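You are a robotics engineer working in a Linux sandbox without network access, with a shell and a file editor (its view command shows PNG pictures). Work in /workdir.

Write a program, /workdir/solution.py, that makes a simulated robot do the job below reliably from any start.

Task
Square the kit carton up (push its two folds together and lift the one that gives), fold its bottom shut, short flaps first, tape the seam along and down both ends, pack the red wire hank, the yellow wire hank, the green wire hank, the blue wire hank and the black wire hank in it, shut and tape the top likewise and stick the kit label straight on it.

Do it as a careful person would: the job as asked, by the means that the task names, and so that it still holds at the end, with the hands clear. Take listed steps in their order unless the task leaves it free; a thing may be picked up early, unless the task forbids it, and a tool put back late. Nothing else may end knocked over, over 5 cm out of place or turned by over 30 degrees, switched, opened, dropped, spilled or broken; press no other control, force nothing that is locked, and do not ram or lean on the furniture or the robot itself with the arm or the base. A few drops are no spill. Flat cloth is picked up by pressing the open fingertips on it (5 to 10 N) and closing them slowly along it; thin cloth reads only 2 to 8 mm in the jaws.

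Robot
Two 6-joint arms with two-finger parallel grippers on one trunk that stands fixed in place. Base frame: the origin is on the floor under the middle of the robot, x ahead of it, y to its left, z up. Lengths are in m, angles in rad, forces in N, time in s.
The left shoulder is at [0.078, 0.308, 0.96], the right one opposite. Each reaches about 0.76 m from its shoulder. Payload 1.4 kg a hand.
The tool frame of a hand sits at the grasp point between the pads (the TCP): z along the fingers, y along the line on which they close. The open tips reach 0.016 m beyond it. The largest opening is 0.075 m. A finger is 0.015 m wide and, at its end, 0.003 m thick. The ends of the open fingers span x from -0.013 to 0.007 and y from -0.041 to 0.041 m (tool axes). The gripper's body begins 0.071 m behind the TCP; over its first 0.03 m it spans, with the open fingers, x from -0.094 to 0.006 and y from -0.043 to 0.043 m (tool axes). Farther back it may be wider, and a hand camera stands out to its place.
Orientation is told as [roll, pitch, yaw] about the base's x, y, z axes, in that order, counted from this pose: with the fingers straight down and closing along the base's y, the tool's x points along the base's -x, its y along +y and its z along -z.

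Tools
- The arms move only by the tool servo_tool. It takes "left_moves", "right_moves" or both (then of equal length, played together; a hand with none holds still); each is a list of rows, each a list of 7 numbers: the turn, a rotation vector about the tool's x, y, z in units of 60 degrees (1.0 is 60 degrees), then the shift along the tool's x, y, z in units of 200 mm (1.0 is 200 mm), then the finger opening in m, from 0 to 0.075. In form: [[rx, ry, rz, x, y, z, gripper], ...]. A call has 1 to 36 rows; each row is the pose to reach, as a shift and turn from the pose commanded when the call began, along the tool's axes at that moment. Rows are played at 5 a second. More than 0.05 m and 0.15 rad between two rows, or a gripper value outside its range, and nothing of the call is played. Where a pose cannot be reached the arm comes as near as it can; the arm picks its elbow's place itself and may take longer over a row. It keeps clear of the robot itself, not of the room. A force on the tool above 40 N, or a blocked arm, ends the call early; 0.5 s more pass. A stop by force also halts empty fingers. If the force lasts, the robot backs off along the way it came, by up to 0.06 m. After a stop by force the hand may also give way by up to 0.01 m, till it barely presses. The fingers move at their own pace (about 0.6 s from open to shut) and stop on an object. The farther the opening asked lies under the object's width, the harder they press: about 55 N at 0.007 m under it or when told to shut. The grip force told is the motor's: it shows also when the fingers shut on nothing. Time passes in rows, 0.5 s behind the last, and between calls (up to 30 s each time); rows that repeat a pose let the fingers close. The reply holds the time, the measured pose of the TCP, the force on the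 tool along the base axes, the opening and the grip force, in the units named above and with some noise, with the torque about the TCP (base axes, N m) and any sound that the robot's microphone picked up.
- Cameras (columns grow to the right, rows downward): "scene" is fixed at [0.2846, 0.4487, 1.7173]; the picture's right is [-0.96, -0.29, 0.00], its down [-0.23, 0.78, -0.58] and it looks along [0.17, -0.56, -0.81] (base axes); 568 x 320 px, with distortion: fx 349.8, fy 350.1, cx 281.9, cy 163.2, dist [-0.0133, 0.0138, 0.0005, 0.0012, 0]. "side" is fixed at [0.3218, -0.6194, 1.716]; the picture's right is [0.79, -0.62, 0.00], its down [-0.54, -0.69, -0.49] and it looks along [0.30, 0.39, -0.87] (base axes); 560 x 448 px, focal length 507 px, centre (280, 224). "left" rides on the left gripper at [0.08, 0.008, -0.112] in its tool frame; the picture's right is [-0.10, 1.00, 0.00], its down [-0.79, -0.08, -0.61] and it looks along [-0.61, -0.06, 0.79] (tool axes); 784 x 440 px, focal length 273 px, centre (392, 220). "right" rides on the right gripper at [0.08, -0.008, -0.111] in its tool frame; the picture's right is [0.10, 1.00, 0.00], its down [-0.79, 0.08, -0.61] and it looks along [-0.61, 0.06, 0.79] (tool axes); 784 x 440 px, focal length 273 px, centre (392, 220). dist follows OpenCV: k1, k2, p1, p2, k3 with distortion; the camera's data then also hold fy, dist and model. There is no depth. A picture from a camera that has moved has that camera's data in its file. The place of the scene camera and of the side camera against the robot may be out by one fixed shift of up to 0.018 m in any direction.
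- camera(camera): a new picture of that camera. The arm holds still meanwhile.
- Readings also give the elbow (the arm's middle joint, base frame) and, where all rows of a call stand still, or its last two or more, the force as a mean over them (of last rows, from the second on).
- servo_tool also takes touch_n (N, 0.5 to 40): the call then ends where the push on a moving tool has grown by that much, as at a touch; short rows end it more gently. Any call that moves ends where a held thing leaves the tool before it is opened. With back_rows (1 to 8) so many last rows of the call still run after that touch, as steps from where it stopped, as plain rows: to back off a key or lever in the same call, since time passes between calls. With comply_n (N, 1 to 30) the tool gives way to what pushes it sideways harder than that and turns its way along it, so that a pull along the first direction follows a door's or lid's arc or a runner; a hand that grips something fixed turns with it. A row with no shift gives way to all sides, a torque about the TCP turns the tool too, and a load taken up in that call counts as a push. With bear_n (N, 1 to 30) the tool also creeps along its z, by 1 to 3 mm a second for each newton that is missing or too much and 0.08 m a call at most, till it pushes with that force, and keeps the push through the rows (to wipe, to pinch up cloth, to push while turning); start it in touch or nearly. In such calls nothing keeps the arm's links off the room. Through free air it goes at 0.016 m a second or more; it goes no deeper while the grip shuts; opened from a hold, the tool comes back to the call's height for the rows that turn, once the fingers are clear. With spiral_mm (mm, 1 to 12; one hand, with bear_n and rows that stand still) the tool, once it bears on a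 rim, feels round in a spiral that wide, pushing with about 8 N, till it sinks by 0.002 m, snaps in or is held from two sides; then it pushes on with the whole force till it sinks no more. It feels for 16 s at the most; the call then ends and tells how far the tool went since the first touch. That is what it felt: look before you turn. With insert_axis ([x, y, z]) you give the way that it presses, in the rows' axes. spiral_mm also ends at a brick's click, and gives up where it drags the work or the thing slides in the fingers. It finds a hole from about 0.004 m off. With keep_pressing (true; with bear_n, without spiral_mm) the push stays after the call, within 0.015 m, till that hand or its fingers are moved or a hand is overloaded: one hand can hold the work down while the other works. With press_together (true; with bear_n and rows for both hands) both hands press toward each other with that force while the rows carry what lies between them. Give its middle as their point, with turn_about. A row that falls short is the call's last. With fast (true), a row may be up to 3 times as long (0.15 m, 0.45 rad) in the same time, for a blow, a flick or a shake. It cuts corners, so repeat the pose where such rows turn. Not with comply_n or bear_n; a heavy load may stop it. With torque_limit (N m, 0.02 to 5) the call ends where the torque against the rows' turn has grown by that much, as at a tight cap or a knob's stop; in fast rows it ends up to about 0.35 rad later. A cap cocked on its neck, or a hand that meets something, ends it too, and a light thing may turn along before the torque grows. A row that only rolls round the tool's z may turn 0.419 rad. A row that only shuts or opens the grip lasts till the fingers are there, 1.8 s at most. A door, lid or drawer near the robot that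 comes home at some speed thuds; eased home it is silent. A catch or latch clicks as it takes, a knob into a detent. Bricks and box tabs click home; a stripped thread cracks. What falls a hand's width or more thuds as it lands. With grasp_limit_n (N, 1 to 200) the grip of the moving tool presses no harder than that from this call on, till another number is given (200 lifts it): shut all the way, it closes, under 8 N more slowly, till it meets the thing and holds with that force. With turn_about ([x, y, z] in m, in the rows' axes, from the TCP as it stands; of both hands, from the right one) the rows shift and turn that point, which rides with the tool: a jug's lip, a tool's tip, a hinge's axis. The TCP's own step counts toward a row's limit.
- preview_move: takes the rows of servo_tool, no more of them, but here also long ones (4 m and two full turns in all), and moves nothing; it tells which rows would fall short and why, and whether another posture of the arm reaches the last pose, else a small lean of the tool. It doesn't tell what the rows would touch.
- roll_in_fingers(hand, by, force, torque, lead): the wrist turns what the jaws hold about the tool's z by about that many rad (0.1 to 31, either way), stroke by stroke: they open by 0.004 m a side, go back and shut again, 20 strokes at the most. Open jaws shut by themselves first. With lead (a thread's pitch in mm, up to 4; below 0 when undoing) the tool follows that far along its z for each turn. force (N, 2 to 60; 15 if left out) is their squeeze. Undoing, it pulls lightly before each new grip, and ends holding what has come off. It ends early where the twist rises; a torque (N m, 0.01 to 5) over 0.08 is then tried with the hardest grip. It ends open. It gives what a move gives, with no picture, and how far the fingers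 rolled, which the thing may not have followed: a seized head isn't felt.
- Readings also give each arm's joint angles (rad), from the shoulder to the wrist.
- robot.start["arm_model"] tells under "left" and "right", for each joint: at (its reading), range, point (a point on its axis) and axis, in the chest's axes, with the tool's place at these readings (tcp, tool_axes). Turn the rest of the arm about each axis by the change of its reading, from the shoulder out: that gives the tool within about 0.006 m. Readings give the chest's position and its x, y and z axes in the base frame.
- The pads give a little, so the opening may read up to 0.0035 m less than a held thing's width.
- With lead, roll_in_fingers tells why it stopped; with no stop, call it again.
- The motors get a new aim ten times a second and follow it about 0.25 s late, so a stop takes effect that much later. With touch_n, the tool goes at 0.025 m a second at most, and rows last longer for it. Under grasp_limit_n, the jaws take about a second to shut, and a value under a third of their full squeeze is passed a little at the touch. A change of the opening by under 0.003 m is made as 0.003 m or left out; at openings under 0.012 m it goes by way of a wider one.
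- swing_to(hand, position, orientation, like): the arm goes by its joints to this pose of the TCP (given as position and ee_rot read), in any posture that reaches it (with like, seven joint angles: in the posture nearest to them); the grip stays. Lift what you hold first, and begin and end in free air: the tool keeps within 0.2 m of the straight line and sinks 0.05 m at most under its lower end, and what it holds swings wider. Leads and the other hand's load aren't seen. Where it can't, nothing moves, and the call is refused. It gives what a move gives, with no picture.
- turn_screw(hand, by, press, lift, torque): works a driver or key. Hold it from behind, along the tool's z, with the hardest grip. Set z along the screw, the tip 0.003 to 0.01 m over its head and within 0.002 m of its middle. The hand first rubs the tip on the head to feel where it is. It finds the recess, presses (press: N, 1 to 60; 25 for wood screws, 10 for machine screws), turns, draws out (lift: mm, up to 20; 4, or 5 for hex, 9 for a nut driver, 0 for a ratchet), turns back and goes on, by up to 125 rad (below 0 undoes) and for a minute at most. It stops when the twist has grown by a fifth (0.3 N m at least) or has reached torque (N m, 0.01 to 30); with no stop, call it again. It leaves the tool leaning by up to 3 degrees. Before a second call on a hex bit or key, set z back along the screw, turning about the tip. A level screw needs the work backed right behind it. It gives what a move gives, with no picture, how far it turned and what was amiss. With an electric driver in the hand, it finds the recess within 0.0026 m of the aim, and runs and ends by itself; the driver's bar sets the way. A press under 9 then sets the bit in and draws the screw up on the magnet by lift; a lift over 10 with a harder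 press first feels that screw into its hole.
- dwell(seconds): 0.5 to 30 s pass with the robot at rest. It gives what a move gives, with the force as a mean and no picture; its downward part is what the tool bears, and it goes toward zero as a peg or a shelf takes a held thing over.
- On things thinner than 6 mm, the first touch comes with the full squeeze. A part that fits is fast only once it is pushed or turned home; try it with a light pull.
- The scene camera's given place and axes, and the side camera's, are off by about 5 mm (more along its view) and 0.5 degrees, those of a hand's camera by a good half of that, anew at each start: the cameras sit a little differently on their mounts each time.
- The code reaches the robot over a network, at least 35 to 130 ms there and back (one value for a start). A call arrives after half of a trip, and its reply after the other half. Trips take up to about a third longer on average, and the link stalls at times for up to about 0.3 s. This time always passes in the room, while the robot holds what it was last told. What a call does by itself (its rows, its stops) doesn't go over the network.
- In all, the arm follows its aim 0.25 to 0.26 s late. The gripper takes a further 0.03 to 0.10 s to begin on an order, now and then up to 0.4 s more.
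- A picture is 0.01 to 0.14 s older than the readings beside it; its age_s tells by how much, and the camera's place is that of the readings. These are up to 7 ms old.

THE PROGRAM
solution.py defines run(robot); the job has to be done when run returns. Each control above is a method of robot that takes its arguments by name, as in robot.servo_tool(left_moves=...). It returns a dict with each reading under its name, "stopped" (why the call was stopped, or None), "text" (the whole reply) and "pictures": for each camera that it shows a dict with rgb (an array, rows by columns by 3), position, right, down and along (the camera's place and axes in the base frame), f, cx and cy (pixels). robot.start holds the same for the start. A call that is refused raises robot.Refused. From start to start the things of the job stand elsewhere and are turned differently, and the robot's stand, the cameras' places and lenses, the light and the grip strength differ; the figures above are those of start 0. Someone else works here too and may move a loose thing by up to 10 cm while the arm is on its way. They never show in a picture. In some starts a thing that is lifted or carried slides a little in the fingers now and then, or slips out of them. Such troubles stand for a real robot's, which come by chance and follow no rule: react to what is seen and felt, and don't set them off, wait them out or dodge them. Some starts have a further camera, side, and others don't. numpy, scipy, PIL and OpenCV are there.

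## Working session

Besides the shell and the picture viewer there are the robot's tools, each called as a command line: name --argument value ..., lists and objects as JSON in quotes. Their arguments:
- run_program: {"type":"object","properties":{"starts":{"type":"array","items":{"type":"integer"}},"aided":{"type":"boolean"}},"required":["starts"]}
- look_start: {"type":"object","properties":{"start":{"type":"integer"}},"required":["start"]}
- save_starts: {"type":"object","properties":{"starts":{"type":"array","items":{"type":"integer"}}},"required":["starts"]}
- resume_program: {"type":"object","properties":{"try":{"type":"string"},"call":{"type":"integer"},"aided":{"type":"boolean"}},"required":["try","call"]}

Start 0 reads:
time_s: 0.0
left_position: [0.2883, 0.4176, 0.9954]
left_ee_rot: [0.005, 0.031, 0.014]
left_wrist_force: [0.2, -1.0, 0.4]
left_torque: [0.02, 0.01, -0.04]
left_opening: 0.075
left_grip_force: 0.0
left_joint angles: [-0.401, 0.119, 0.0, 1.644, 1.405, 1.587, -0.387]
left_elbow: [0.107, 0.32, 1.2219]
right_position: [0.3201, -0.228, 0.9748]
right_ee_rot: [0.01, 0.009, 0.005]
right_wrist_force: [0.4, -0.8, 0.7]
right_torque: [-0.02, -0.02, 0.02]
right_opening: 0.075
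right_grip_force: 0.1
right_joint angles: [0.227, 0.159, 0.0, 1.676, 1.312, 1.559, 0.222]
right_elbow: [0.12, -0.286, 1.2208]
chest position: [0.0, 0.0, 0.96]
chest axes: [[1.0, 0.0, 0.0], [0.0, 1.0, 0.0], [0.0, 0.0, 1.0]]
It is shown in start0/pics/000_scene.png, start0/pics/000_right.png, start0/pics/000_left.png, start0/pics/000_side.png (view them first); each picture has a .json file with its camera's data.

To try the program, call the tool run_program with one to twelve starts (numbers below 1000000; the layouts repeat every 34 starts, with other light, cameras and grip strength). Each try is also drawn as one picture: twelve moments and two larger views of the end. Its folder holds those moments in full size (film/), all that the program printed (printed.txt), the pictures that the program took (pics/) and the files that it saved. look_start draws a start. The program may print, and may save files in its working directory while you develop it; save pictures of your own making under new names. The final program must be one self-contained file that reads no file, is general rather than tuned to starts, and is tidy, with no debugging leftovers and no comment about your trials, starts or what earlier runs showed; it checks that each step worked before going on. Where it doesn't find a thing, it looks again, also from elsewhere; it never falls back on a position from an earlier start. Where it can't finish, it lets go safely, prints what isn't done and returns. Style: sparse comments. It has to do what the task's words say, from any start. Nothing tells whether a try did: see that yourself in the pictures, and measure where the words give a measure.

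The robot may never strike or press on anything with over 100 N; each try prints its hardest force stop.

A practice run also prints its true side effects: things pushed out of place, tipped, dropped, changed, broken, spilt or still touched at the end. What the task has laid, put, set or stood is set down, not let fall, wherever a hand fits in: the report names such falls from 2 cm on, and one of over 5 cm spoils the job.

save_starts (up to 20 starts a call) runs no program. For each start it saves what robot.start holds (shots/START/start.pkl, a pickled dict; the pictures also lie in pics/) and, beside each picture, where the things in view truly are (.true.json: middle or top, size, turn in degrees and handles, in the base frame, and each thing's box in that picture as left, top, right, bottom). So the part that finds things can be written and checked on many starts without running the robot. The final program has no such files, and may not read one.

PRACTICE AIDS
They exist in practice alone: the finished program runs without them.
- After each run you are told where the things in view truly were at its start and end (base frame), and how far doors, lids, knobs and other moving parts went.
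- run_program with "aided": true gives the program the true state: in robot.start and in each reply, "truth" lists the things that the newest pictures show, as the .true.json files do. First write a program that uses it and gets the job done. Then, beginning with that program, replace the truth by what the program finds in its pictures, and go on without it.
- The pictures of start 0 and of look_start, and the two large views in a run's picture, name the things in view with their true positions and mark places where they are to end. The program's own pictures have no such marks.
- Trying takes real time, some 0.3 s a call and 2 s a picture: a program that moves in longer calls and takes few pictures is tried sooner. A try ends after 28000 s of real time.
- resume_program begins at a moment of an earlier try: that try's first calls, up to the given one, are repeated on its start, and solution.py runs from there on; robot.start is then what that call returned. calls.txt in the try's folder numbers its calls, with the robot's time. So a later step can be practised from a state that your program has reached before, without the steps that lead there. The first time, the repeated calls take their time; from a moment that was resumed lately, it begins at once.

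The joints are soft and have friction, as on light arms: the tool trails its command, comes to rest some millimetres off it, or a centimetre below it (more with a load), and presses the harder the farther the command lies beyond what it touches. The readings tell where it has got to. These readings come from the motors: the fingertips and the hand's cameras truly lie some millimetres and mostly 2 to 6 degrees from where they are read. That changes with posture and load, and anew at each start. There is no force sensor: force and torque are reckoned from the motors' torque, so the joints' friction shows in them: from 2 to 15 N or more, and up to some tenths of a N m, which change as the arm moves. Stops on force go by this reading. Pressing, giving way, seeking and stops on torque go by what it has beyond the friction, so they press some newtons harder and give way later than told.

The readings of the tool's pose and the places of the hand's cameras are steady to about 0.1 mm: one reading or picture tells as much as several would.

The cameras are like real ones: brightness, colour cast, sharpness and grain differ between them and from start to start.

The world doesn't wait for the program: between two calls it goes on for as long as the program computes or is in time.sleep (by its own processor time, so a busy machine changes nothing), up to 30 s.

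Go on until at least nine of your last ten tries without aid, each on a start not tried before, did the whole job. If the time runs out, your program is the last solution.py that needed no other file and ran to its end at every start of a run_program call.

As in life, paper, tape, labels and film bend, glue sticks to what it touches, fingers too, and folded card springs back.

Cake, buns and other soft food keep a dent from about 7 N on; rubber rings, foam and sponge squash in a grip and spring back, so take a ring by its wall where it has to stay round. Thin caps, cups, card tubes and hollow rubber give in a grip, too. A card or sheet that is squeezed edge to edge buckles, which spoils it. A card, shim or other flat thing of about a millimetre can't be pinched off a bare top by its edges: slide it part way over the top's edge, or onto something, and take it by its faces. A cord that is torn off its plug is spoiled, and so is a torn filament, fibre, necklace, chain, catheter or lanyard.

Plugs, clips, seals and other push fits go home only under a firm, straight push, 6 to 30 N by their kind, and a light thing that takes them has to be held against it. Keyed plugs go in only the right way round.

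```bash
cd /workdir; ls -laR . | head -50; cat start0/pics/*.json; nproc; free -g; python3 -V
```

```text
.:
total 16
drwxr-xr-x  4 agent agent 4096 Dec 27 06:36 .
drwxr-xr-x 22 root  root  4096 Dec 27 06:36 ..
drwxr-xr-x  2 agent agent 4096 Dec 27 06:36 pics
drwxr-xr-x  3 agent agent 4096 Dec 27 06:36 start0

./pics:
total 8
drwxr-xr-x 2 agent agent 4096 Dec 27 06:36 .
drwxr-xr-x 4 agent agent 4096 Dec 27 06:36 ..

./start0:
total 12
drwxr-xr-x 3 agent agent 4096 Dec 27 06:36 .
drwxr-xr-x 4 agent agent 4096 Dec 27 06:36 ..
drwxr-xr-x 2 agent agent 4096 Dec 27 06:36 pics

./start0/pics:
total 1532
drwxr-xr-x 2 agent agent   4096 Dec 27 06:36 .
drwxr-xr-x 3 agent agent   4096 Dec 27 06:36 ..
-rw-r--r-- 1 agent agent    194 Jan  1  1970 000_left.json
-rw-r--r-- 1 agent agent 440028 Jan  1  1970 000_left.png
-rw-r--r-- 1 agent agent    199 Jan  1  1970 000_right.json
-rw-r--r-- 1 agent agent 420963 Jan  1  1970 000_right.png
-rw-r--r-- 1 agent agent    277 Jan  1  1970 000_scene.json
-rw-r--r-- 1 agent agent 266003 Jan  1  1970 000_scene.png
-rw-r--r-- 1 agent agent    196 Jan  1  1970 000_side.json
-rw-r--r-- 1 agent agent 412481 Jan  1  1970 000_side.png
{"position": [0.211, 0.4238, 1.1091], "right": [0.0851, 0.9964, 0.0012], "down": [0.807, -0.0696, 0.5864], "along": [0.5844, -0.0489, -0.81], "f": 273.4, "cx": 392.0, "cy": 220.0, "age_s": 0.05}{"position": [0.2419, -0.2379, 1.0869], "right": [-0.1015, 0.9947, 0.0114], "down": [0.7923, 0.0739, 0.6058], "along": [0.6017, 0.0706, -0.7956], "f": 273.4, "cx": 392.0, "cy": 220.0, "age_s": 0.052}{"position": [0.2846, 0.4487, 1.7173], "right": [-0.9578, -0.2876, 0.0], "down": [-0.2339, 0.7789, -0.5818], "along": [0.1673, -0.5573, -0.8133], "f": 349.8, "cx": 281.9, "cy": 163.2, "fy": 350.1, "dist": [-0.0133, 0.0138, 0.0005, 0.0012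, 0], "model": "radial", "age_s": 0.026}{"position": [0.3218, -0.6194, 1.716], "right": [0.788, -0.6156, 0.0], "down": [-0.5364, -0.6867, -0.4906], "along": [0.302, 0.3866, -0.8714], "f": 506.7, "cx": 280.0, "cy": 224.0, "age_s": 0.021}2
               total        used        free      shared  buff/cache   available
Mem:               3           0           3           0           0           3
Swap:              0           0           0
Python 3.13.15
```

View /workdir/start0/pics/000_scene.png

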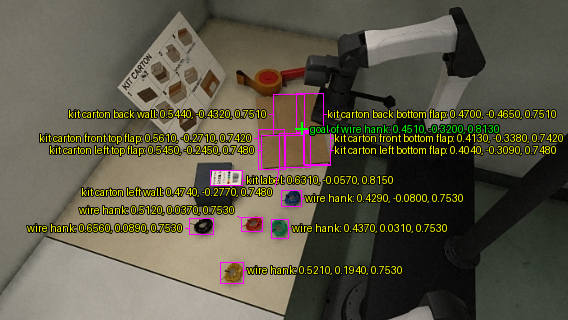

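View /workdir/start0/pics/000_side.png

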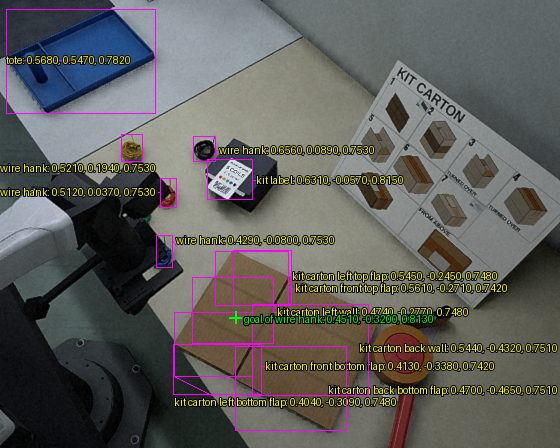

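View /workdir/start0/pics/000_left.png

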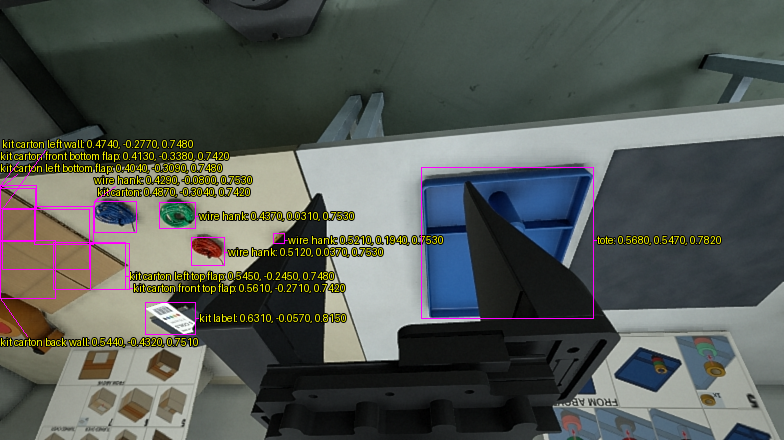

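View /workdir/start0/pics/000_right.png

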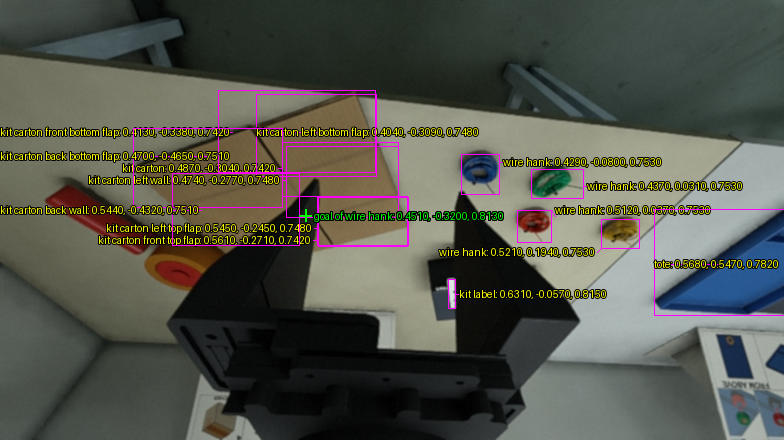

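save_starts --starts '[0,1,2,3,4,5,6,7,8,9,10,11,12,13,14,15,16,17,18,19]'

```text
shots/0: start.pkl, pics/000_scene.true.json, pics/000_right.true.json, pics/000_left.true.json, pics/000_side.true.json
shots/1: start.pkl, pics/000_scene.true.json, pics/000_right.true.json, pics/000_left.true.json, pics/000_side.true.json
shots/2: start.pkl, pics/000_scene.true.json, pics/000_right.true.json, pics/000_left.true.json, pics/000_side.true.json
shots/3: start.pkl, pics/000_scene.true.json, pics/000_right.true.json, pics/000_left.true.json, pics/000_side.true.json
shots/4: start.pkl, pics/000_scene.true.json, pics/000_right.true.json, pics/000_left.true.json, pics/000_side.true.json
shots/5: start.pkl, pics/000_scene.true.json, pics/000_right.true.json, pics/000_left.true.json, pics/000_side.true.json
shots/6: start.pkl, pics/000_scene.true.json, pics/000_right.true.json, pics/000_left.true.json, pics/000_side.true.json
shots/7: start.pkl, pics/000_scene.true.json, pics/000_right.true.json, pics/000_left.true.json, pics/000_side.true.json
shots/8: start.pkl, pics/000_scene.true.json, pics/000_right.true.json, pics/000_left.true.json, pics/000_side.true.json
shots/9: start.pkl, pics/000_scene.true.json, pics/000_right.true.json, pics/000_left.true.json, pics/000_side.true.json
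shots/10: start.pkl, pics/000_scene.true.json, pics/000_right.true.json, pics/000_left.true.json, pics/000_side.true.json
shots/11: start.pkl, pics/000_scene.true.json, pics/000_right.true.json, pics/000_left.true.json, pics/000_side.true.json
shots/12: start.pkl, pics/000_scene.true.json, pics/000_right.true.json, pics/000_left.true.json, pics/000_side.true.json
shots/13: start.pkl, pics/000_scene.true.json, pics/000_right.true.json, pics/000_left.true.json, pics/000_side.true.json
shots/14: start.pkl, pics/000_scene.true.json, pics/000_right.true.json, pics/000_left.true.json, pics/000_side.true.json
shots/15: start.pkl, pics/000_scene.true.json, pics/000_right.true.json, pics/000_left.true.json, pics/000_side.true.json
shots/16: start.pkl, pics/000_scene.true.json, pics/000_right.true.json, pics/000_left.true.json, pics/000_side.true.json
shots/17: start.pkl, pics/000_scene.true.json, pics/000_right.true.json, pics/000_left.true.json, pics/000_side.true.json
shots/18: start.pkl, pics/000_scene.true.json, pics/000_right.true.json, pics/000_left.true.json, pics/000_side.true.json
shots/19: start.pkl, pics/000_scene.true.json, pics/000_right.true.json, pics/000_left.true.json, pics/000_side.true.json
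```

save_starts --starts '[20,21,22,23,24,25,26,27,28,29,30,31,32,33]'

```text
shots/20: start.pkl, pics/000_scene.true.json, pics/000_right.true.json, pics/000_left.true.json, pics/000_side.true.json
shots/21: start.pkl, pics/000_scene.true.json, pics/000_right.true.json, pics/000_left.true.json, pics/000_side.true.json
shots/22: start.pkl, pics/000_scene.true.json, pics/000_right.true.json, pics/000_left.true.json, pics/000_side.true.json
shots/23: start.pkl, pics/000_scene.true.json, pics/000_right.true.json, pics/000_left.true.json, pics/000_side.true.json
shots/24: start.pkl, pics/000_scene.true.json, pics/000_right.true.json, pics/000_left.true.json, pics/000_side.true.json
shots/25: start.pkl, pics/000_scene.true.json, pics/000_right.true.json, pics/000_left.true.json, pics/000_side.true.json
shots/26: start.pkl, pics/000_scene.true.json, pics/000_right.true.json, pics/000_left.true.json, pics/000_side.true.json
shots/27: start.pkl, pics/000_scene.true.json, pics/000_right.true.json, pics/000_left.true.json, pics/000_side.true.json
shots/28: start.pkl, pics/000_scene.true.json, pics/000_right.true.json, pics/000_left.true.json, pics/000_side.true.json
shots/29: start.pkl, pics/000_scene.true.json, pics/000_right.true.json, pics/000_left.true.json, pics/000_side.true.json
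shots/30: start.pkl, pics/000_scene.true.json, pics/000_right.true.json, pics/000_left.true.json, pics/000_side.true.json
shots/31: start.pkl, pics/000_scene.true.json, pics/000_right.true.json, pics/000_left.true.json, pics/000_side.true.json
shots/32: start.pkl, pics/000_scene.true.json, pics/000_right.true.json, pics/000_left.true.json, pics/000_side.true.json
shots/33: start.pkl, pics/000_scene.true.json, pics/000_right.true.json, pics/000_left.true.json, pics/000_side.true.json
```

```bash
cd /workdir; ls shots/0 shots/0/pics; for f in shots/0/pics/*.true.json; do echo $f; cat $f; echo; done | head -c 9000; python3 -c "
import pickle
s=pickle.load(open('shots/0/start.pkl','rb'))
for k,v in s.items():
    if k=='pictures':
        for c,p in v.items(): print(c,{a:(b if a!='rgb' else b.shape) for a,b in p.items()})
    else: print(k,':',v)
"; pip list 2>/dev/null
```

```text
shots/0:
pics
start.pkl

shots/0/pics:
000_left.json
000_left.png
000_left.true.json
000_right.json
000_right.png
000_right.true.json
000_scene.json
000_scene.png
000_scene.true.json
000_side.json
000_side.png
000_side.true.json
shots/0/pics/000_left.true.json
{"time_s": 0.0, "things": [{"name": "kit carton", "centre": [0.487, -0.304, 0.742], "size": [0.2, 0.091, 0.004], "yaw": -66.0, "tilt": 0, "foot_top_z": [0.74, 0.743], "box": [34, 206, 93, 244]}, {"name": "wire hank", "centre": [0.512, 0.037, 0.753], "size": [0.05, 0.061, 0.026], "yaw": -13.0, "tilt": 0, "foot_top_z": [0.74, 0.766], "box": [191, 237, 224, 265]}, {"name": "kit carton inside", "top": [0.451, -0.32, 0.813], "size": [0.188, 0.128], "yaw": -66.0}, {"name": "wire hank", "centre": [0.521, 0.194, 0.753], "size": [0.054, 0.059, 0.026], "yaw": -65.0, "tilt": 0, "foot_top_z": [0.74, 0.766], "box": [273, 233, 284, 243]}, {"name": "wire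 hank", "centre": [0.437, 0.031, 0.753], "size": [0.065, 0.052, 0.026], "yaw": -93.0, "tilt": 0, "foot_top_z": [0.74, 0.766], "box": [159, 202, 195, 228]}, {"name": "wire hank", "centre": [0.429, -0.08, 0.753], "size": [0.048, 0.068, 0.026], "yaw": 142.0, "tilt": 0, "foot_top_z": [0.74, 0.766], "box": [94, 201, 136, 232]}, {"name": "wire hank", "centre": [0.656, 0.089, 0.753], "size": [0.065, 0.046, 0.026], "yaw": 46.0, "tilt": 0, "foot_top_z": [0.74, 0.766]}, {"name": "kit label", "centre": [0.631, -0.057, 0.815], "size": [0.056, 0.09, 0.0], "yaw": -72.0, "tilt": 0, "foot_top_z": [0.814, 0.816], "box": [145, 302, 195, 334]}, {"name": "kit carton left bottom flap", "centre": [0.404, -0.309, 0.748], "handles": [[0.388, -0.34, 0.749]], "moves": "turns", "axis": [0.41, -0.91, 0.03], "pivot": [0.436, -0.294, 0.748], "now": 0.0, "shut_open": [90.0, 0.0], "box": [0, 188, 35, 241]}, {"name": "kit carton front bottom flap", "centre": [0.413, -0.338, 0.742], "handles": [[0.375, -0.319, 0.742]], "moves": "turns", "axis": [-0.41, 0.91, 0.0], "pivot": [0.445, -0.323, 0.742], "now": 0.0, "shut_open": [90.0, 0.0], "box": [0, 185, 36, 208]}, {"name": "kit carton left wall", "centre": [0.474, -0.277, 0.748], "moves": "turns", "axis": [-0.91, -0.41, 0.0], "pivot": [0.503, -0.341, 0.749], "now": 2.0, "shut_open": [90.0, 0.0], "box": [2, 209, 89, 269]}, {"name": "kit carton left top flap", "centre": [0.545, -0.245, 0.748], "handles": [[0.57, -0.234, 0.748]], "moves": "turns", "axis": [-0.41, 0.91, -0.03], "pivot": [0.513, -0.26, 0.748], "now": 0.0, "shut_open": [90.0, 0.0], "box": [53, 242, 125, 289]}, {"name": "kit carton front top flap", "centre": [0.561, -0.271, 0.742], "handles": [[0.586, -0.26, 0.742]], "moves": "turns", "axis": [0.41, -0.91, 0.0], "pivot": [0.528, -0.285, 0.742], "now":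 0.0, "shut_open": [90.0, 0.0], "box": [90, 243, 129, 289]}, {"name": "kit carton back bottom flap", "centre": [0.47, -0.465, 0.751], "handles": [[0.459, -0.506, 0.751]], "moves": "turns", "axis": [0.41, -0.91, 0.0], "pivot": [0.503, -0.45, 0.751], "now": 0.0, "shut_open": [90.0, 0.0]}, {"name": "kit carton back wall", "centre": [0.544, -0.432, 0.751], "moves": "turns", "axis": [-0.91, -0.41, 0.0], "pivot": [0.585, -0.523, 0.749], "now": 178.0, "shut_open": [90.0, 0.0], "box": [0, 240, 55, 298]}, {"name": "tote", "centre": [0.568, 0.547, 0.782], "size": [0.23, 0.32, 0.085], "yaw": -90.0, "tilt": 0, "foot_top_z": [0.74, 0.825], "box": [421, 167, 593, 318]}]}
shots/0/pics/000_right.true.json
{"time_s": 0.0, "things": [{"name": "kit carton", "centre": [0.487, -0.304, 0.742], "size": [0.2, 0.091, 0.004], "yaw": -66.0, "tilt": 0, "foot_top_z": [0.74, 0.743], "box": [282, 142, 398, 196]}, {"name": "wire hank", "centre": [0.512, 0.037, 0.753], "size": [0.05, 0.061, 0.026], "yaw": -13.0, "tilt": 0, "foot_top_z": [0.74, 0.766], "box": [517, 210, 551, 242]}, {"name": "kit carton inside", "top": [0.451, -0.32, 0.813], "size": [0.188, 0.128], "yaw": -66.0}, {"name": "wire hank", "centre": [0.521, 0.194, 0.753], "size": [0.054, 0.059, 0.026], "yaw": -65.0, "tilt": 0, "foot_top_z": [0.74, 0.766], "box": [601, 219, 639, 248]}, {"name": "wire hank", "centre": [0.437, 0.031, 0.753], "size": [0.065, 0.052, 0.026], "yaw": -93.0, "tilt": 0, "foot_top_z": [0.74, 0.766], "box": [531, 169, 583, 198]}, {"name": "wire hank", "centre": [0.429, -0.08, 0.753], "size": [0.048, 0.068, 0.026], "yaw": 142.0, "tilt": 0, "foot_top_z": [0.74, 0.766], "box": [461, 154, 499, 194]}, {"name": "wire hank", "centre": [0.656, 0.089, 0.753], "size": [0.065, 0.046, 0.026], "yaw": 46.0, "tilt": 0, "foot_top_z": [0.74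, 0.766]}, {"name": "kit label", "centre": [0.631, -0.057, 0.815], "size": [0.056, 0.09, 0.0], "yaw": -72.0, "tilt": 0, "foot_top_z": [0.814, 0.816], "box": [448, 279, 455, 308]}, {"name": "kit carton left bottom flap", "centre": [0.404, -0.309, 0.748], "handles": [[0.388, -0.34, 0.749]], "moves": "turns", "axis": [0.41, -0.91, 0.03], "pivot": [0.436, -0.294, 0.748], "now": 0.0, "shut_open": [90.0, 0.0], "box": [256, 94, 376, 176]}, {"name": "kit carton front bottom flap", "centre": [0.413, -0.338, 0.742], "handles": [[0.375, -0.319, 0.742]], "moves": "turns", "axis": [-0.41, 0.91, 0.0], "pivot": [0.445, -0.323, 0.742], "now": 0.0, "shut_open": [90.0, 0.0], "box": [218, 90, 375, 172]}, {"name": "kit carton left wall", "centre": [0.474, -0.277, 0.748], "moves": "turns", "axis": [-0.91, -0.41, 0.0], "pivot": [0.503, -0.341, 0.749], "now": 2.0, "shut_open": [90.0, 0.0], "box": [286, 146, 398, 217]}, {"name": "kit carton left top flap", "centre": [0.545, -0.245, 0.748], "handles": [[0.57, -0.234, 0.748]], "moves": "turns", "axis": [-0.41, 0.91, -0.03], "pivot": [0.513, -0.26, 0.748], "now": 0.0, "shut_open": [90.0, 0.0], "box": [318, 196, 407, 246]}, {"name": "kit carton front top flap", "centre": [0.561, -0.271, 0.742], "handles": [[0.586, -0.26, 0.742]], "moves": "turns", "axis": [0.41, -0.91, 0.0], "pivot": [0.528, -0.285, 0.742], "now": 0.0, "shut_open": [90.0, 0.0], "box": [317, 197, 408, 245]}, {"name": "kit carton back bottom flap", "centre": [0.47, -0.465, 0.751], "handles": [[0.459, -0.506, 0.751]], "moves": "turns", "axis": [0.41, -0.91, 0.0], "pivot": [0.503, -0.45, 0.751], "now": 0.0, "shut_open": [90.0, 0.0], "box": [133, 128, 282, 207]}, {"name": "kit carton back wall", "centre": [0.544, -0.432, 0.751], "moves": "turns", "axis": [-0.91, -0.41, 0.0], "pivot": [0.585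, -0.523, 0.749], "now": 178.0, "shut_open": [90.0, 0.0], "box": [172, 173, 299, 245]}, {"name": "tote", "centre": [0.568, 0.547, 0.782], "size": [0.23, 0.32, 0.085], "yaw": -90.0, "tilt": 0, "foot_top_z": [0.74, 0.825], "box": [654, 209, 784, 315]}]}
shots/0/pics/000_scene.true.json
{"time_s": 0.0, "things": [{"name": "kit carton", "centre": [0.487, -0.304, 0.742], "size": [0.2, 0.091, 0.004], "yaw": -66.0, "tilt": 0, "foot_top_z": [0.74, 0.743]}, {"name": "wire hank", "centre": [0.512, 0.037, 0.753], "size": [0.05, 0.061, 0.026], "yaw": -13.0, "tilt": 0, "foot_top_z": [0.74, 0.766], "box": [241, 217, 262, 231]}, {"name": "kit carton inside", "top": [0.451, -0.32, 0.813], "size": [0.188, 0.128], "yaw": -66.0}, {"name": "wire hank", "centre": [0.521, 0.194, 0.753], "size": [0.054, 0.059, 0.026], "yaw": -65.0, "tilt": 0, "foot_top_z": [0.74, 0.766], "box": [220, 262, 243, 283]}, {"name": "wire hank", "centre": [0.437, 0.031, 0.753], "size": [0.065, 0.052, 0.026], "yaw": -93.0, "tilt": 0, "foot_top_z": [0.74, 0.766], "box": [271, 219, 288, 238]}, {"name": "wire hank", "centre": [0.429, -0.08, 0.753], "size": [0.048, 0.068, 0.026], "yaw": 142.0, "tilt": 0, "foot_top_z": [0.74, 0.766], "box": [281, 190, 301, 206]}, {"name": "wire hank", "centre": [0.656, 0.089, 0.753], "size": [0.065, 0.046, 0.026], "yaw": 46.0, "tilt": 0, "foot_top_z": [0.74, 0.766], "box": [189, 218, 213, 234]}, {"name": "kit label", "centre": [0.631, -0.057, 0.815], "size": [0.056, 0.09, 0.0], "yaw": -72.0, "tilt": 0, "foot_top_z": [0.814, 0.816], "box": [210, 170, 242, 185]}, {"name": "kit carton left bottom flap", "centre": [0.404, -0.309, 0.748], "handles": [[0.388, -0.34, 0.749]], "moves": "turns", "axis": [0.41, -0.91, 0.03], "pivot": [0.436, -0.294, 0.748], "now": 0.0, "shut_open": [90.0, 0.0], "box":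 [303, 131, 330, 164]}, {"name": "kit carton front bottom flap", "centre": [0.413, -0.338, 0.742], "handles": [[0.375, -0.319, 0.742]], "moves": "turns", "axis": [-0.41, 0.91, 0.0], "pivot": [0.445, -0.323, 0.742], "now": 0.0, "shut_open": [90.0, 0.0], "box": [304, 130, 330, 165]}, {"name": "kit carton left wall", "centre": [0.474, -0.277, 0.748], "moves": "turns", "axis": [-0.91, -0.41, 0.0], "pivot": [0.503, -0.341, 0.749], "now": 2.0, "shut_open": [90.0, 0.0], "box": [279, 133, 310, 167]}, {"name": "kit carton left top flap", "centre": [0.545, -0.245, 0.748], "handles": [[0.57, -0.234, 0.748]], "moves": "turns", "axis": [-0.41, 0.91, -0.03], "pivot": [0.513, -0.26, 0.748], "now": 0.0, "shut_open": [90.0, 0.0], "box": [261, 135, 285, 169]}, {"name": "kit carton front top flap", "centre": [0.561, -0.271, 0.742], "handles": [[0.586, -0.26, 0.742]], "moves": "turns", "axis": [0.41, -0.91, 0.0], "pivot": [0.528, -0.285, 0.742], "now": 0.0, "shut_open": [90.0, 0.0], "box": [258, 129, 284, 169]}, {"name": "kit carton back bottom flap", "centre": [0.47, -0.465, 0.751], "handles": [[0.459, -0.50stopped : None
text : time_s: 0.0
left_position: [0.2883, 0.4176, 0.9954]
left_ee_rot: [0.005, 0.031, 0.014]
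left_wrist_force: [0.2, -1.0, 0.4]
left_torque: [0.02, 0.01, -0.04]
left_opening: 0.075
left_grip_force: 0.0
left_joint angles: [-0.401, 0.119, 0.0, 1.644, 1.405, 1.587, -0.387]
left_elbow: [0.107, 0.32, 1.2219]
right_position: [0.3201, -0.228, 0.9748]
right_ee_rot: [0.01, 0.009, 0.005]
right_wrist_force: [0.4, -0.8, 0.7]
right_torque: [-0.02, -0.02, 0.02]
right_opening: 0.075
right_grip_force: 0.1
right_joint angles: [0.227, 0.159, 0.0, 1.676, 1.312, 1.559, 0.222]
right_elbow: [0.12, -0.286, 1.2208]
chest position: [0.0, 0.0, 0.96]
chest axes: [[1.0, 0.0, 0.0], [0.0, 1.0, 0.0], [0.0, 0.0, 1.0]]
time_s : 0.0
left_position : [0.2883, 0.4176, 0.9954]
left_ee_rot : [0.005, 0.031, 0.014]
left_wrist_force : [0.2, -1.0, 0.4]
left_torque : [0.02, 0.01, -0.04]
left_opening : 0.075
left_grip_force : 0.0
left_joint angles : [-0.401, 0.119, 0.0, 1.644, 1.405, 1.587, -0.387]
left_elbow : [0.107, 0.32, 1.2219]
right_position : [0.3201, -0.228, 0.9748]
right_ee_rot : [0.01, 0.009, 0.005]
right_wrist_force : [0.4, -0.8, 0.7]
right_torque : [-0.02, -0.02, 0.02]
right_opening : 0.075
right_grip_force : 0.1
right_joint angles : [0.227, 0.159, 0.0, 1.676, 1.312, 1.559, 0.222]
right_elbow : [0.12, -0.286, 1.2208]
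chest position : [0.0, 0.0, 0.96]
chest axes : [[1.0, 0.0, 0.0], [0.0, 1.0, 0.0], [0.0, 0.0, 1.0]]
scene {'position': array([0.2846, 0.4487, 1.7173]), 'right': array([-0.9578, -0.2876,  0.    ]), 'down': array([-0.2339,  0.7789, -0.5818]), 'along': array([ 0.1673, -0.5573, -0.8133]), 'f': 349.8, 'cx': 281.9, 'cy': 163.2, 'fy': 350.1, 'dist': array([-0.0133,  0.0138,  0.0005,  0.0012,  0.    ]), 'model': 'radial', 'age_s': 0.026, 'rgb': (320, 568, 3)}
right {'position': array([ 0.2419, -0.2379,  1.0869]), 'right': array([-0.1015,  0.9947,  0.0114]), 'down': array([0.7923, 0.0739, 0.6058]), 'along': array([ 0.6017,  0.0706, -0.7956]), 'f': 273.4, 'cx': 392.0, 'cy': 220.0, 'age_s': 0.052, 'rgb': (440, 784, 3)}
left {'position': array([0.211 , 0.4238, 1.1091]), 'right': array([0.0851, 0.9964, 0.0012]), 'down': array([ 0.807 , -0.0696,  0.5864]), 'along': array([ 0.5844, -0.0489, -0.81  ]), 'f': 273.4, 'cx': 392.0, 'cy': 220.0, 'age_s': 0.05, 'rgb': (440, 784, 3)}
side {'position': array([ 0.3218, -0.6194,  1.716 ]), 'right': array([ 0.788 , -0.6156,  0.    ]), 'down': array([-0.5364, -0.6867, -0.4906]), 'along': array([ 0.302 ,  0.3866, -0.8714]), 'f': 506.7, 'cx': 280.0, 'cy': 224.0, 'age_s': 0.021, 'rgb': (448, 560, 3)}
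arm_model : {'left': {'at': [-0.40055, 0.11938, 0.0, 1.64358, 1.40551, 1.58668, -0.38729], 'range': [[-2.58309, 3.01942], [-1.53589, 2.05949], [0.0, 0.0], [0.03491, 3.05433], [-1.53589, 1.53589], [0.03491, 3.10669], [-2.05949, 2.05949]], 'point': [[0.06, 0.3, -0.0409], [0.0784, 0.3078, 0.0], [0.0784, 0.3078, 0.0], [0.1074, 0.32, 0.2621], [0.3394, 0.4183, 0.2742], [0.3739, 0.4329, 0.1992], [0.3364, 0.4177, 0.165]], 'axis': [[0.0, 0.0, -1.0], [-0.39, 0.9208, 0.0], [0.0, 0.0, 0.0], [-0.39, 0.9208, 0.0], [-0.39, 0.9208, 0.0], [0.9205, 0.3899, -0.027], [0.031, -0.0041, 0.9995]], 'slides': [False, False, False, False, False, False, False], 'tcp': [0.2884, 0.4176, 0.0354], 'tool_axes': [[-0.9994, -0.0131, 0.0309], [-0.013, 0.9999, 0.0045], [-0.031, 0.0041, -0.9995]]}, 'right': {'at': [0.22637, 0.15865, 0.0, 1.67604, 1.31249, 1.55875, 0.22201], 'range': [[-2.58309, 3.01942], [-1.53589, 2.05949], [0.0, 0.0], [0.03491, 3.05433], [-1.53589, 1.53589], [0.03491, 3.10669], [-2.05949, 2.05949]], 'point': [[0.06, -0.3, -0.0409], [0.0795, -0.2955, 0.0], [0.0795, -0.2955, 0.0], [0.1201, -0.2861, 0.2607], [0.3659, -0.2295, 0.2547], [0.404, -0.2208, 0.1805], [0.3652, -0.2293, 0.1454]], 'axis': [[0.0, 0.0, 1.0], [-0.2245, 0.9745, 0.0], [0.0, 0.0, 0.0], [-0.2245, 0.9745, 0.0], [-0.2245, 0.9745, 0.0], [-0.9745, -0.2245, 0.0055], [-0.0081, 0.0106, -0.9999]], 'slides': [False, False, False, False, False, False, False], 'tcp': [0.3201, -0.2281, 0.0148], 'tool_axes': [[-1.0, -0.0044, 0.008], [-0.0043, 0.9999, 0.0106], [-0.0081, 0.0106, -0.9999]]}}
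```

```bash
cd /workdir; mkdir -p dev out; cat > dev/ls.py <<'E'
import json,glob,pickle,sys
for s in range(34):
    T={}
    for f in glob.glob(f'shots/{s}/pics/*.true.json'):
        for t in json.load(open(f))['things']:
            T[(t['name'],tuple(t.get('centre',t.get('top'))))]=t
    st=pickle.load(open(f'shots/{s}/start.pkl','rb'))
    print('==',s,[(c,p['rgb'].shape[:2],p['position'].round(2).tolist()) for c,p in st['pictures'].items() if c in('scene','side')],st['left_position'],st['right_position'])
    for k,t in T.items():
        if 'flap' in k[0] or 'wall' in k[0]: continue
        print('   ',t['name'],k[1],t.get('size'),t.get('yaw'),t.get('foot_top_z'))
E
python3 dev/ls.py | head -150; python3 -c "
import cv2,scipy,numpy;print(cv2.__version__,scipy.__version__,numpy.__version__)"; python3 -m pip list 2>/dev/null; ls /usr/local/lib/python3.13/site-packages
```

```text
== 0 [('scene', (320, 568), [0.28, 0.45, 1.72]), ('side', (448, 560), [0.32, -0.62, 1.72])] [0.2883, 0.4176, 0.9954] [0.3201, -0.228, 0.9748]
    kit carton (0.487, -0.304, 0.742) [0.2, 0.091, 0.004] -66.0 [0.74, 0.743]
    wire hank (0.512, 0.037, 0.753) [0.05, 0.061, 0.026] -13.0 [0.74, 0.766]
    kit carton inside (0.451, -0.32, 0.813) [0.188, 0.128] -66.0 None
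    wire hank (0.521, 0.194, 0.753) [0.054, 0.059, 0.026] -65.0 [0.74, 0.766]
    wire hank (0.437, 0.031, 0.753) [0.065, 0.052, 0.026] -93.0 [0.74, 0.766]
    wire hank (0.429, -0.08, 0.753) [0.048, 0.068, 0.026] 142.0 [0.74, 0.766]
    wire hank (0.656, 0.089, 0.753) [0.065, 0.046, 0.026] 46.0 [0.74, 0.766]
    kit label (0.631, -0.057, 0.815) [0.056, 0.09, 0.0] -72.0 [0.814, 0.816]
    tote (0.568, 0.547, 0.782) [0.23, 0.32, 0.085] -90.0 [0.74, 0.825]
== 1 [('scene', (320, 568), [0.61, -0.55, 1.55]), ('side', (448, 560), [0.28, -0.05, 1.77])] [0.3704, 0.2835, 0.9525] [0.2692, -0.0576, 0.9969]
    wire hank (0.359, 0.211, 0.753) [0.05, 0.061, 0.026] -12.0 [0.74, 0.766]
    kit carton inside (0.506, -0.068, 0.813) [0.188, 0.128] -173.0 None
    wire hank (0.456, 0.174, 0.753) [0.054, 0.059, 0.026] 29.0 [0.74, 0.766]
    wire hank (0.366, 0.363, 0.753) [0.065, 0.052, 0.026] 41.0 [0.74, 0.766]
    wire hank (0.465, 0.083, 0.753) [0.048, 0.068, 0.026] -2.0 [0.74, 0.766]
    wire hank (0.455, 0.261, 0.753) [0.065, 0.046, 0.026] 154.0 [0.74, 0.766]
    kit label (0.561, 0.173, 0.815) [0.056, 0.09, 0.0] -90.0 [0.814, 0.816]
    label feeder (0.599, 0.173, 0.777) [0.12, 0.118, 0.075] -90.0 [0.74, 0.815]
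== 2 [('scene', (320, 568), [0.89, 0.55, 1.35]), ('side', (448, 560), [0.33, -0.71, 1.58])] [0.36, 0.1678, 0.9549] [0.348, -0.185, 0.9539]
    kit carton (0.487, -0.207, 0.742) [0.2, 0.091, 0.004] -104.0 [0.74, 0.743]
    wire hank (0.39, 0.002, 0.753) [0.05, 0.061, 0.026] -91.0 [0.74, 0.766]
    kit carton inside (0.448, -0.198, 0.813) [0.188, 0.128] -104.0 None
    wire hank (0.41, 0.098, 0.753) [0.054, 0.059, 0.026] -86.0 [0.74, 0.766]
    wire hank (0.482, 0.223, 0.753) [0.065, 0.052, 0.026] 19.0 [0.74, 0.766]
    wire hank (0.514, 0.056, 0.753) [0.048, 0.068, 0.026] 88.0 [0.74, 0.766]
    wire hank (0.358, 0.187, 0.753) [0.065, 0.046, 0.026] -45.0 [0.74, 0.766]
    kit label (0.622, 0.119, 0.815) [0.056, 0.09, 0.0] -83.0 [0.814, 0.816]
== 3 [('scene', (320, 568), [0.09, 0.36, 1.68]), ('side', (448, 560), [0.95, -0.45, 1.7])] [0.2814, 0.4274, 0.953] [0.3808, -0.2299, 0.9537]
    kit carton (0.485, -0.277, 0.742) [0.2, 0.091, 0.004] -57.0 [0.74, 0.743]
    wire hank (0.402, -0.073, 0.753) [0.05, 0.061, 0.026] -22.0 [0.74, 0.766]
    kit carton inside (0.452, -0.298, 0.813) [0.188, 0.128] -57.0 None
    wire hank (0.43, 0.107, 0.753) [0.054, 0.059, 0.026] -36.0 [0.74, 0.766]
    wire hank (0.642, 0.151, 0.753) [0.065, 0.052, 0.026] 54.0 [0.74, 0.766]
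    wire hank (0.525, 0.229, 0.753) [0.048, 0.068, 0.026] 86.0 [0.74, 0.766]
    wire hank (0.505, 0.007, 0.753) [0.065, 0.046, 0.026] 0.0 [0.74, 0.766]
    kit label (0.631, -0.012, 0.815) [0.056, 0.09, 0.0] -65.0 [0.814, 0.816]
== 4 [('scene', (320, 568), [0.08, -0.73, 1.46]), ('side', (448, 560), [-0.63, 1.42, 2.17])] [0.3624, 0.4694, 0.9552] [0.2912, -0.1626, 1.011]
    kit carton (0.462, -0.29, 0.742) [0.2, 0.091, 0.004] -45.0 [0.74, 0.743]
    wire hank (0.407, -0.079, 0.753) [0.05, 0.061, 0.026] 27.0 [0.74, 0.766]
    kit carton inside (0.434, -0.318, 0.813) [0.188, 0.128] -45.0 None
    wire hank (0.444, 0.227, 0.753) [0.054, 0.059, 0.026] -97.0 [0.74, 0.766]
    wire hank (0.391, 0.09, 0.753) [0.065, 0.052, 0.026] -174.0 [0.74, 0.766]
    wire hank (0.501, -0.073, 0.753) [0.048, 0.068, 0.026] 118.0 [0.74, 0.766]
    wire hank (0.58, 0.136, 0.753) [0.065, 0.046, 0.026] -47.0 [0.74, 0.766]
    kit label (0.623, -0.007, 0.815) [0.056, 0.09, 0.0] -92.0 [0.814, 0.816]
    tote (0.518, 0.597, 0.782) [0.23, 0.32, 0.085] -90.0 [0.74, 0.825]
== 5 [('scene', (320, 568), [0.81, -0.56, 1.52]), ('side', (448, 560), [-0.19, 1.0, 2.18])] [0.2788, 0.439, 0.9502] [0.3388, -0.2033, 0.9536]
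    kit carton (0.473, -0.216, 0.742) [0.2, 0.091, 0.004] 4.0 [0.74, 0.743]
    wire hank (0.325, -0.068, 0.753) [0.05, 0.061, 0.026] 101.0 [0.74, 0.766]
    kit carton inside (0.476, -0.256, 0.813) [0.188, 0.128] 4.0 None
    wire hank (0.473, 0.167, 0.753) [0.054, 0.059, 0.026] -79.0 [0.74, 0.766]
    wire hank (0.382, 0.076, 0.753) [0.065, 0.052, 0.026] -159.0 [0.74, 0.766]
    wire hank (0.496, -0.003, 0.753) [0.048, 0.068, 0.026] -133.0 [0.74, 0.766]
    wire hank (0.333, 0.187, 0.753) [0.065, 0.046, 0.026] 129.0 [0.74, 0.766]
    kit label (0.587, 0.063, 0.815) [0.056, 0.09, 0.0] -98.0 [0.814, 0.816]
    tote (0.468, 0.647, 0.782) [0.23, 0.32, 0.085] -90.0 [0.74, 0.825]
== 6 [('scene', (320, 568), [0.24, -0.62, 1.56]), ('side', (448, 560), [0.68, 0.64, 1.56])] [0.267, 0.4519, 1.0035] [0.3025, -0.143, 1.013]
    kit carton (0.512, -0.183, 0.742) [0.2, 0.091, 0.004] -99.0 [0.74, 0.743]
    wire hank (0.515, 0.116, 0.753) [0.05, 0.061, 0.026] -81.0 [0.74, 0.766]
    kit carton inside (0.473, -0.177, 0.813) [0.188, 0.128] -99.0 None
    wire hank (0.416, 0.112, 0.753) [0.054, 0.059, 0.026] -105.0 [0.74, 0.766]
    wire hank (0.377, 0.285, 0.753) [0.065, 0.052, 0.026] 23.0 [0.74, 0.766]
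    wire hank (0.512, 0.019, 0.753) [0.048, 0.068, 0.026] -29.0 [0.74, 0.766]
    wire hank (0.349, -0.069, 0.753) [0.065, 0.046, 0.026] 39.0 [0.74, 0.766]
    kit label (0.627, 0.03, 0.815) [0.056, 0.09, 0.0] -65.0 [0.814, 0.816]
    tote (0.518, 0.647, 0.782) [0.23, 0.32, 0.085] -90.0 [0.74, 0.825]
== 7 [('scene', (320, 568), [0.1, 0.52, 1.89]), ('side', (448, 560), [0.82, 0.44, 1.51])] [0.3409, 0.2066, 0.9777] [0.3566, -0.1718, 0.9546]
    kit carton (0.431, -0.15, 0.742) [0.2, 0.091, 0.004] -88.0 [0.74, 0.743]
    wire hank (0.631, 0.073, 0.753) [0.05, 0.061, 0.026] -67.0 [0.74, 0.766]
    kit carton inside (0.391, -0.151, 0.813) [0.188, 0.128] -88.0 None
    wire hank (0.365, 0.142, 0.753) [0.054, 0.059, 0.026] 63.0 [0.74, 0.766]
    wire hank (0.417, 0.228, 0.753) [0.065, 0.052, 0.026] 92.0 [0.74, 0.766]
    wire hank (0.385, 0.046, 0.753) [0.048, 0.068, 0.026] 164.0 [0.74, 0.766]
    wire hank (0.515, 0.112, 0.753) [0.065, 0.046, 0.026] -99.0 [0.74, 0.766]
    kit label (0.54, 0.245, 0.815) [0.056, 0.09, 0.0] -77.0 [0.814, 0.816]
== 8 [('scene', (320, 568), [0.07, -0.76, 1.48]), ('side', (448, 560), [0.87, 0.97, 1.69])] [0.2817, 0.4306, 0.9531] [0.3454, -0.1937, 0.9545]
    kit carton (0.395, -0.232, 0.742) [0.2, 0.091, 0.004] -93.0 [0.74, 0.743]
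    wire hank (0.335, -0.067, 0.753) [0.05, 0.061, 0.026] 79.0 [0.74, 0.766]
    kit carton inside (0.355, -0.23, 0.813) [0.188, 0.128] -93.0 None
    wire hank (0.478, -0.025, 0.753) [0.054, 0.059, 0.026] -72.0 [0.74, 0.766]
    wire hank (0.342, 0.157, 0.753) [0.065, 0.052, 0.026] 16.0 [0.74, 0.766]
    wire hank (0.506, 0.178, 0.753) [0.048, 0.068, 0.026] -42.0 [0.74, 0.766]
    wire hank (0.327, 0.05, 0.753) [0.065, 0.046, 0.026] 0.0 [0.74, 0.766]
    kit label (0.583, 0.037, 0.815) [0.056, 0.09, 0.0] -115.0 [0.814, 0.816]
== 9 [('scene', (320, 568), [0.47, -0.56, 1.59]), ('side', (448, 560), [0.9, 0.34, 1.61])] [0.3142, 0.2355, 0.954] [0.3271, -0.0828, 0.9534]
    kit carton (0.485, -0.114, 0.742) [0.2, 0.091, 0.004] -86.0 [0.74, 0.743]
    wire hank (0.388, 0.039, 0.753) [0.05, 0.061, 0.026] 70.0 [0.74, 0.766]
    kit carton inside (0.446, -0.116, 0.813) [0.188, 0.128] -86.0 None
    wire hank (0.381, 0.135, 0.753) [0.054, 0.059, 0.026] -161.0 [0.74, 0.766]
    wire hank (0.443, 0.31, 0.753) [0.065, 0.052, 0.026] -176.0 [0.74, 0.766]
    wire hank (0.486, 0.184, 0.753) [0.048, 0.068, 0.026] -25.0 [0.74, 0.766]
    wire hank (0.549, 0.293, 0.753) [0.065, 0.046, 0.026] 98.0 [0.74, 0.766]
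    kit label (0.596, 0.096, 0.815) [0.056, 0.09, 0.0] -114.0 [0.814, 0.816]
== 10 [('scene', (320, 568), [0.19, -0.69, 1.63]), ('side', (448, 560), [0.79, 0.34, 1.63])] [0.3258, 0.093, 0.9539] [0.3428, -0.1966, 0.9535]
    kit carton (0.334, -0.246, 0.742) [0.2, 0.091, 0.004] -5.0 [0.74, 0.743]
    wire hank (0.324, -0.028, 0.753) [0.05, 0.061, 0.026] 53.0 [0.74, 0.766]
    kit carton inside (0.331, -0.286, 0.813) [0.188, 0.128] -5.0 None
    wire hank (0.289, 0.094, 0.753) [0.054, 0.059, 0.026] 92.0 [0.74, 0.766]
    wire hank (0.431, 0.225, 0.753) [0.065, 0.052, 0.026] 66.0 [0.74, 0.766]
    wire hank (0.425, -0.06, 0.753) [0.048, 0.068, 0.026] -174.0 [0.74, 0.766]
    wire hank (0.523, 0.05, 0.753) [0.065, 0.046, 0.026] -174.0 [0.74, 0.766]
    kit label (0.508, -0.068, 0.815) [0.056, 0.09, 0.0] -99.0 [0.814, 0.816]
== 11 [('scene', (320, 568), [0.19, -0.65, 1.55]), ('side', (448, 560), [0.77, 0.43, 1.55])] [0.2974, 0.1599, 0.9796] [0.305, -0.1372, 0.9534]
    kit carton (0.339, -0.17, 0.742) [0.2, 0.091, 0.004] -100.0 [0.74, 0.743]
    wire hank (0.238, 0.292, 0.753) [0.05, 0.061, 0.026] -2.0 [0.74, 0.766]
    kit carton inside (0.3, -0.163, 0.813) [0.188, 0.128] -100.0 None
    wire hank (0.356, 0.126, 0.753) [0.054, 0.059, 0.026] -64.0 [0.74, 0.766]
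    wire hank (0.347, 0.23, 0.753) [0.065, 0.052, 0.026] -142.0 [0.74, 0.766]
    wire hank (0.342, -0.015, 0.753) [0.048, 0.068, 0.026] 88.0 [0.74, 0.766]
    wire hank (0.518, 0.207, 0.753) [0.065, 0.046, 0.026] 62.0 [0.74, 0.766]
    kit label (0.538, 0.046, 0.815) [0.056, 0.09, 0.0] -98.0 [0.814, 0.816]
== 12 [('scene', (320, 568), [-0.07, -0.6, 1.5]), ('side', (448, 560), [0.6, 0.87, 1.73])] [0.314, 0.1073, 0.9552] [0.3078, -0.1341, 0.9536]
    kit carton (0.433, -0.204, 0.742) [0.2, 0.091, 0.004] -101.0 [0.74, 0.743]
    wire hank (0.367, 0.141, 0.753) [0.05, 0.061, 0.026] -102.0 [0.74, 0.766]
    kit carton inside (0.394, -0.196, 0.813) [0.188, 0.128] -101.0 None
    wire hank (0.243, 0.016, 0.753) [0.054, 0.059, 0.026] 161.0 [0.74, 0.766]
    wire hank (0.245, 0.323, 0.753) [0.065, 0.052, 0.026] -8.0 [0.74, 0.766]
    wire hank (0.393, -0.02, 0.753) [0.048, 0.068, 0.026] -71.0 [0.74, 0.766]
    wire hank (0.26, 0.162, 0.753) [0.065, 0.046, 0.026] -22.0 [0.74, 0.766]
    kit label (0.52, 0.205, 0.815) [0.056, 0.09, 0.0] -124.0 [0.814, 0.816]
== 13 [('scene', (320, 568), [0.21, 0.6, 1.69]), ('side', (448, 560), [0.52, -0.65, 1.68])] [0.3525, 0.4843, 0.9563] [0.3238, -0.2288, 1.003]
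    kit carton (0.473, -0.212, 0.742) [0.2, 0.091, 0.004] -104.0 [0.74, 0.743]
    wire hank (0.496, -0.023, 0.753) [0.05, 0.061, 0.026] -3.0 [0.74, 0.766]
    kit carton inside (0.434, -0.203, 0.813) [0.188, 0.128] -104.0 None
    wire hank (0.397, 0.005, 0.753) [0.054, 0.059, 0.026] -28.0 [0.74, 0.766]
    wire hank (0.441, 0.198, 0.753) [0.065, 0.052, 0.026] -26.0 [0.74, 0.766]
    wire hank (0.55, 0.064, 0.753) [0.048, 0.068, 0.026] 172.0 [0.74, 0.766]
    wire hank (0.66, -0.106, 0.753) [0.065, 0.046, 0.026] -174.0 [0.74, 0.766]
    kit label (0.645, 0.016, 0.815) [0.056, 0.09, 0.0] -63.0 [0.814, 0.816]
    tote (0.518, 0.597, 0.782) [0.23, 0.32, 0.085] -90.0 [0.74, 0.825]
== 14 [('scene', (320, 568), [-0.01, -0.77, 1.51]), ('side', (448, 560), [0.51, 0.66, 1.52])] [0.2945, 0.4048, 0.9504] [0.3232, -0.2264, 0.9531]
    kit carton (0.451, -0.356, 0.742) [0.2, 0.091, 0.004] -129.0 [0.74, 0.743]
    wire hank (0.446, -0.122, 0.753) [0.05, 0.061, 0.026] -72.0 [0.74, 0.766]
    kit carton inside (0.42, -0.332, 0.813) [0.188, 0.128] -129.0 None
    wire hank (0.479, 0.029, 0.753) [0.054, 0.059, 0.026] 24.0 [0.74, 0.766]
    wire hank (0.481, 0.12, 0.753) [0.065, 0.052, 0.026] 78.0 [0.74, 0.766]
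    wire hank (0.348, 0.091, 0.753) [0.048, 0.068, 0.026] -44.0 [0.74, 0.766]
    wire hank (0.301, -0.005, 0.753) [0.065, 0.046, 0.026] -103.0 [0.74, 0.766]
    kit label (0.595, 0.06, 0.815) [0.056, 0.09, 0.0] -81.0 [0.814, 0.816]
    tote (0.468, 0.597, 0.782) [0.23, 0.32, 0.085] -90.0 [0.74, 0.825]
== 15 [('scene', (320, 568), [0.05, -0.68, 1.45]), ('side', (448, 560), [0.71, 0.66, 1.52])] [0.2766, 0.442, 0.9505] [0.3307, -0.2138, 0.9812]
    kit carton (0.398, -0.177, 0.742) [0.2, 0.091, 0.004] -90.0 [0.74, 0.743]
    wire hank (0.257, -0.043, 0.753) [0.05, 0.061, 0.026] -42.0 [0.74, 0.766]
    kit carton inside (0.358, -0.177, 0.813) [0.188, 0.128] -90.0 None
    wire hank (0.288, 0.06, 0.753) [0.054, 0.059, 0.026] -4.0 [0.74, 0.766]
    wire hank (0.39, 0.21, 0.753) [0.065, 0.052, 0.026] -103.0 [0.74, 0.766]
    wire hank (0.47, -0.038, 0.753) [0.048, 0.068, 0.026] -103.0 [0.74, 0.766]
    wire hank (0.404, 0.08, 0.753) [0.065, 0.046, 0.026] 93.0 [0.74, 0.766]
    kit label (0.511, 0.073, 0.815) [0.056, 0.09, 0.0] -90.0 [0.814, 0.816]
4.12.0 1.16.1 2.3.5Traceback (most recent call last):
  File "/workdir/dev/ls.py", line 8, in <module>
    print('==',s,[(c,p['rgb'].shape[:2],p['position'].round(2).tolist()) for c,p in st['pictures'].items() if c in('scene','side')],st['left_position'],st['right_position'])
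    ~~~~~^^^^^^^^^^^^^^^^^^^^^^^^^^^^^^^^^^^^^^^^^^^^^^^^^^^^^^^^^^^^^^^^^^^^^^^^^^^^^^^^^^^^^^^^^^^^^^^^^^^^^^^^^^^^^^^^^^^^^^^^^^^^^^^^^^^^^^^^^^^^^^^^^^^^^^^^^^^^^^^^^^^^
BrokenPipeError: [Errno 32] Broken pipe
```

```bash
cd /workdir; python3 -c "
import pickle,cv2,numpy as np
s=pickle.load(open('shots/0/start.pkl','rb'))
im=s['pictures']['side']['rgb'][:,:,::-1]
cv2.imwrite('out/a.png',cv2.resize(im,None,fx=2.6,fy=2.6,interpolation=cv2.INTER_CUBIC))
im=s['pictures']['scene']['rgb'][:,:,::-1]
cv2.imwrite('out/b.png',cv2.resize(im[:300,100:400],None,fx=4,fy=4,interpolation=cv2.INTER_CUBIC))
"
```

```text
(no output)
```

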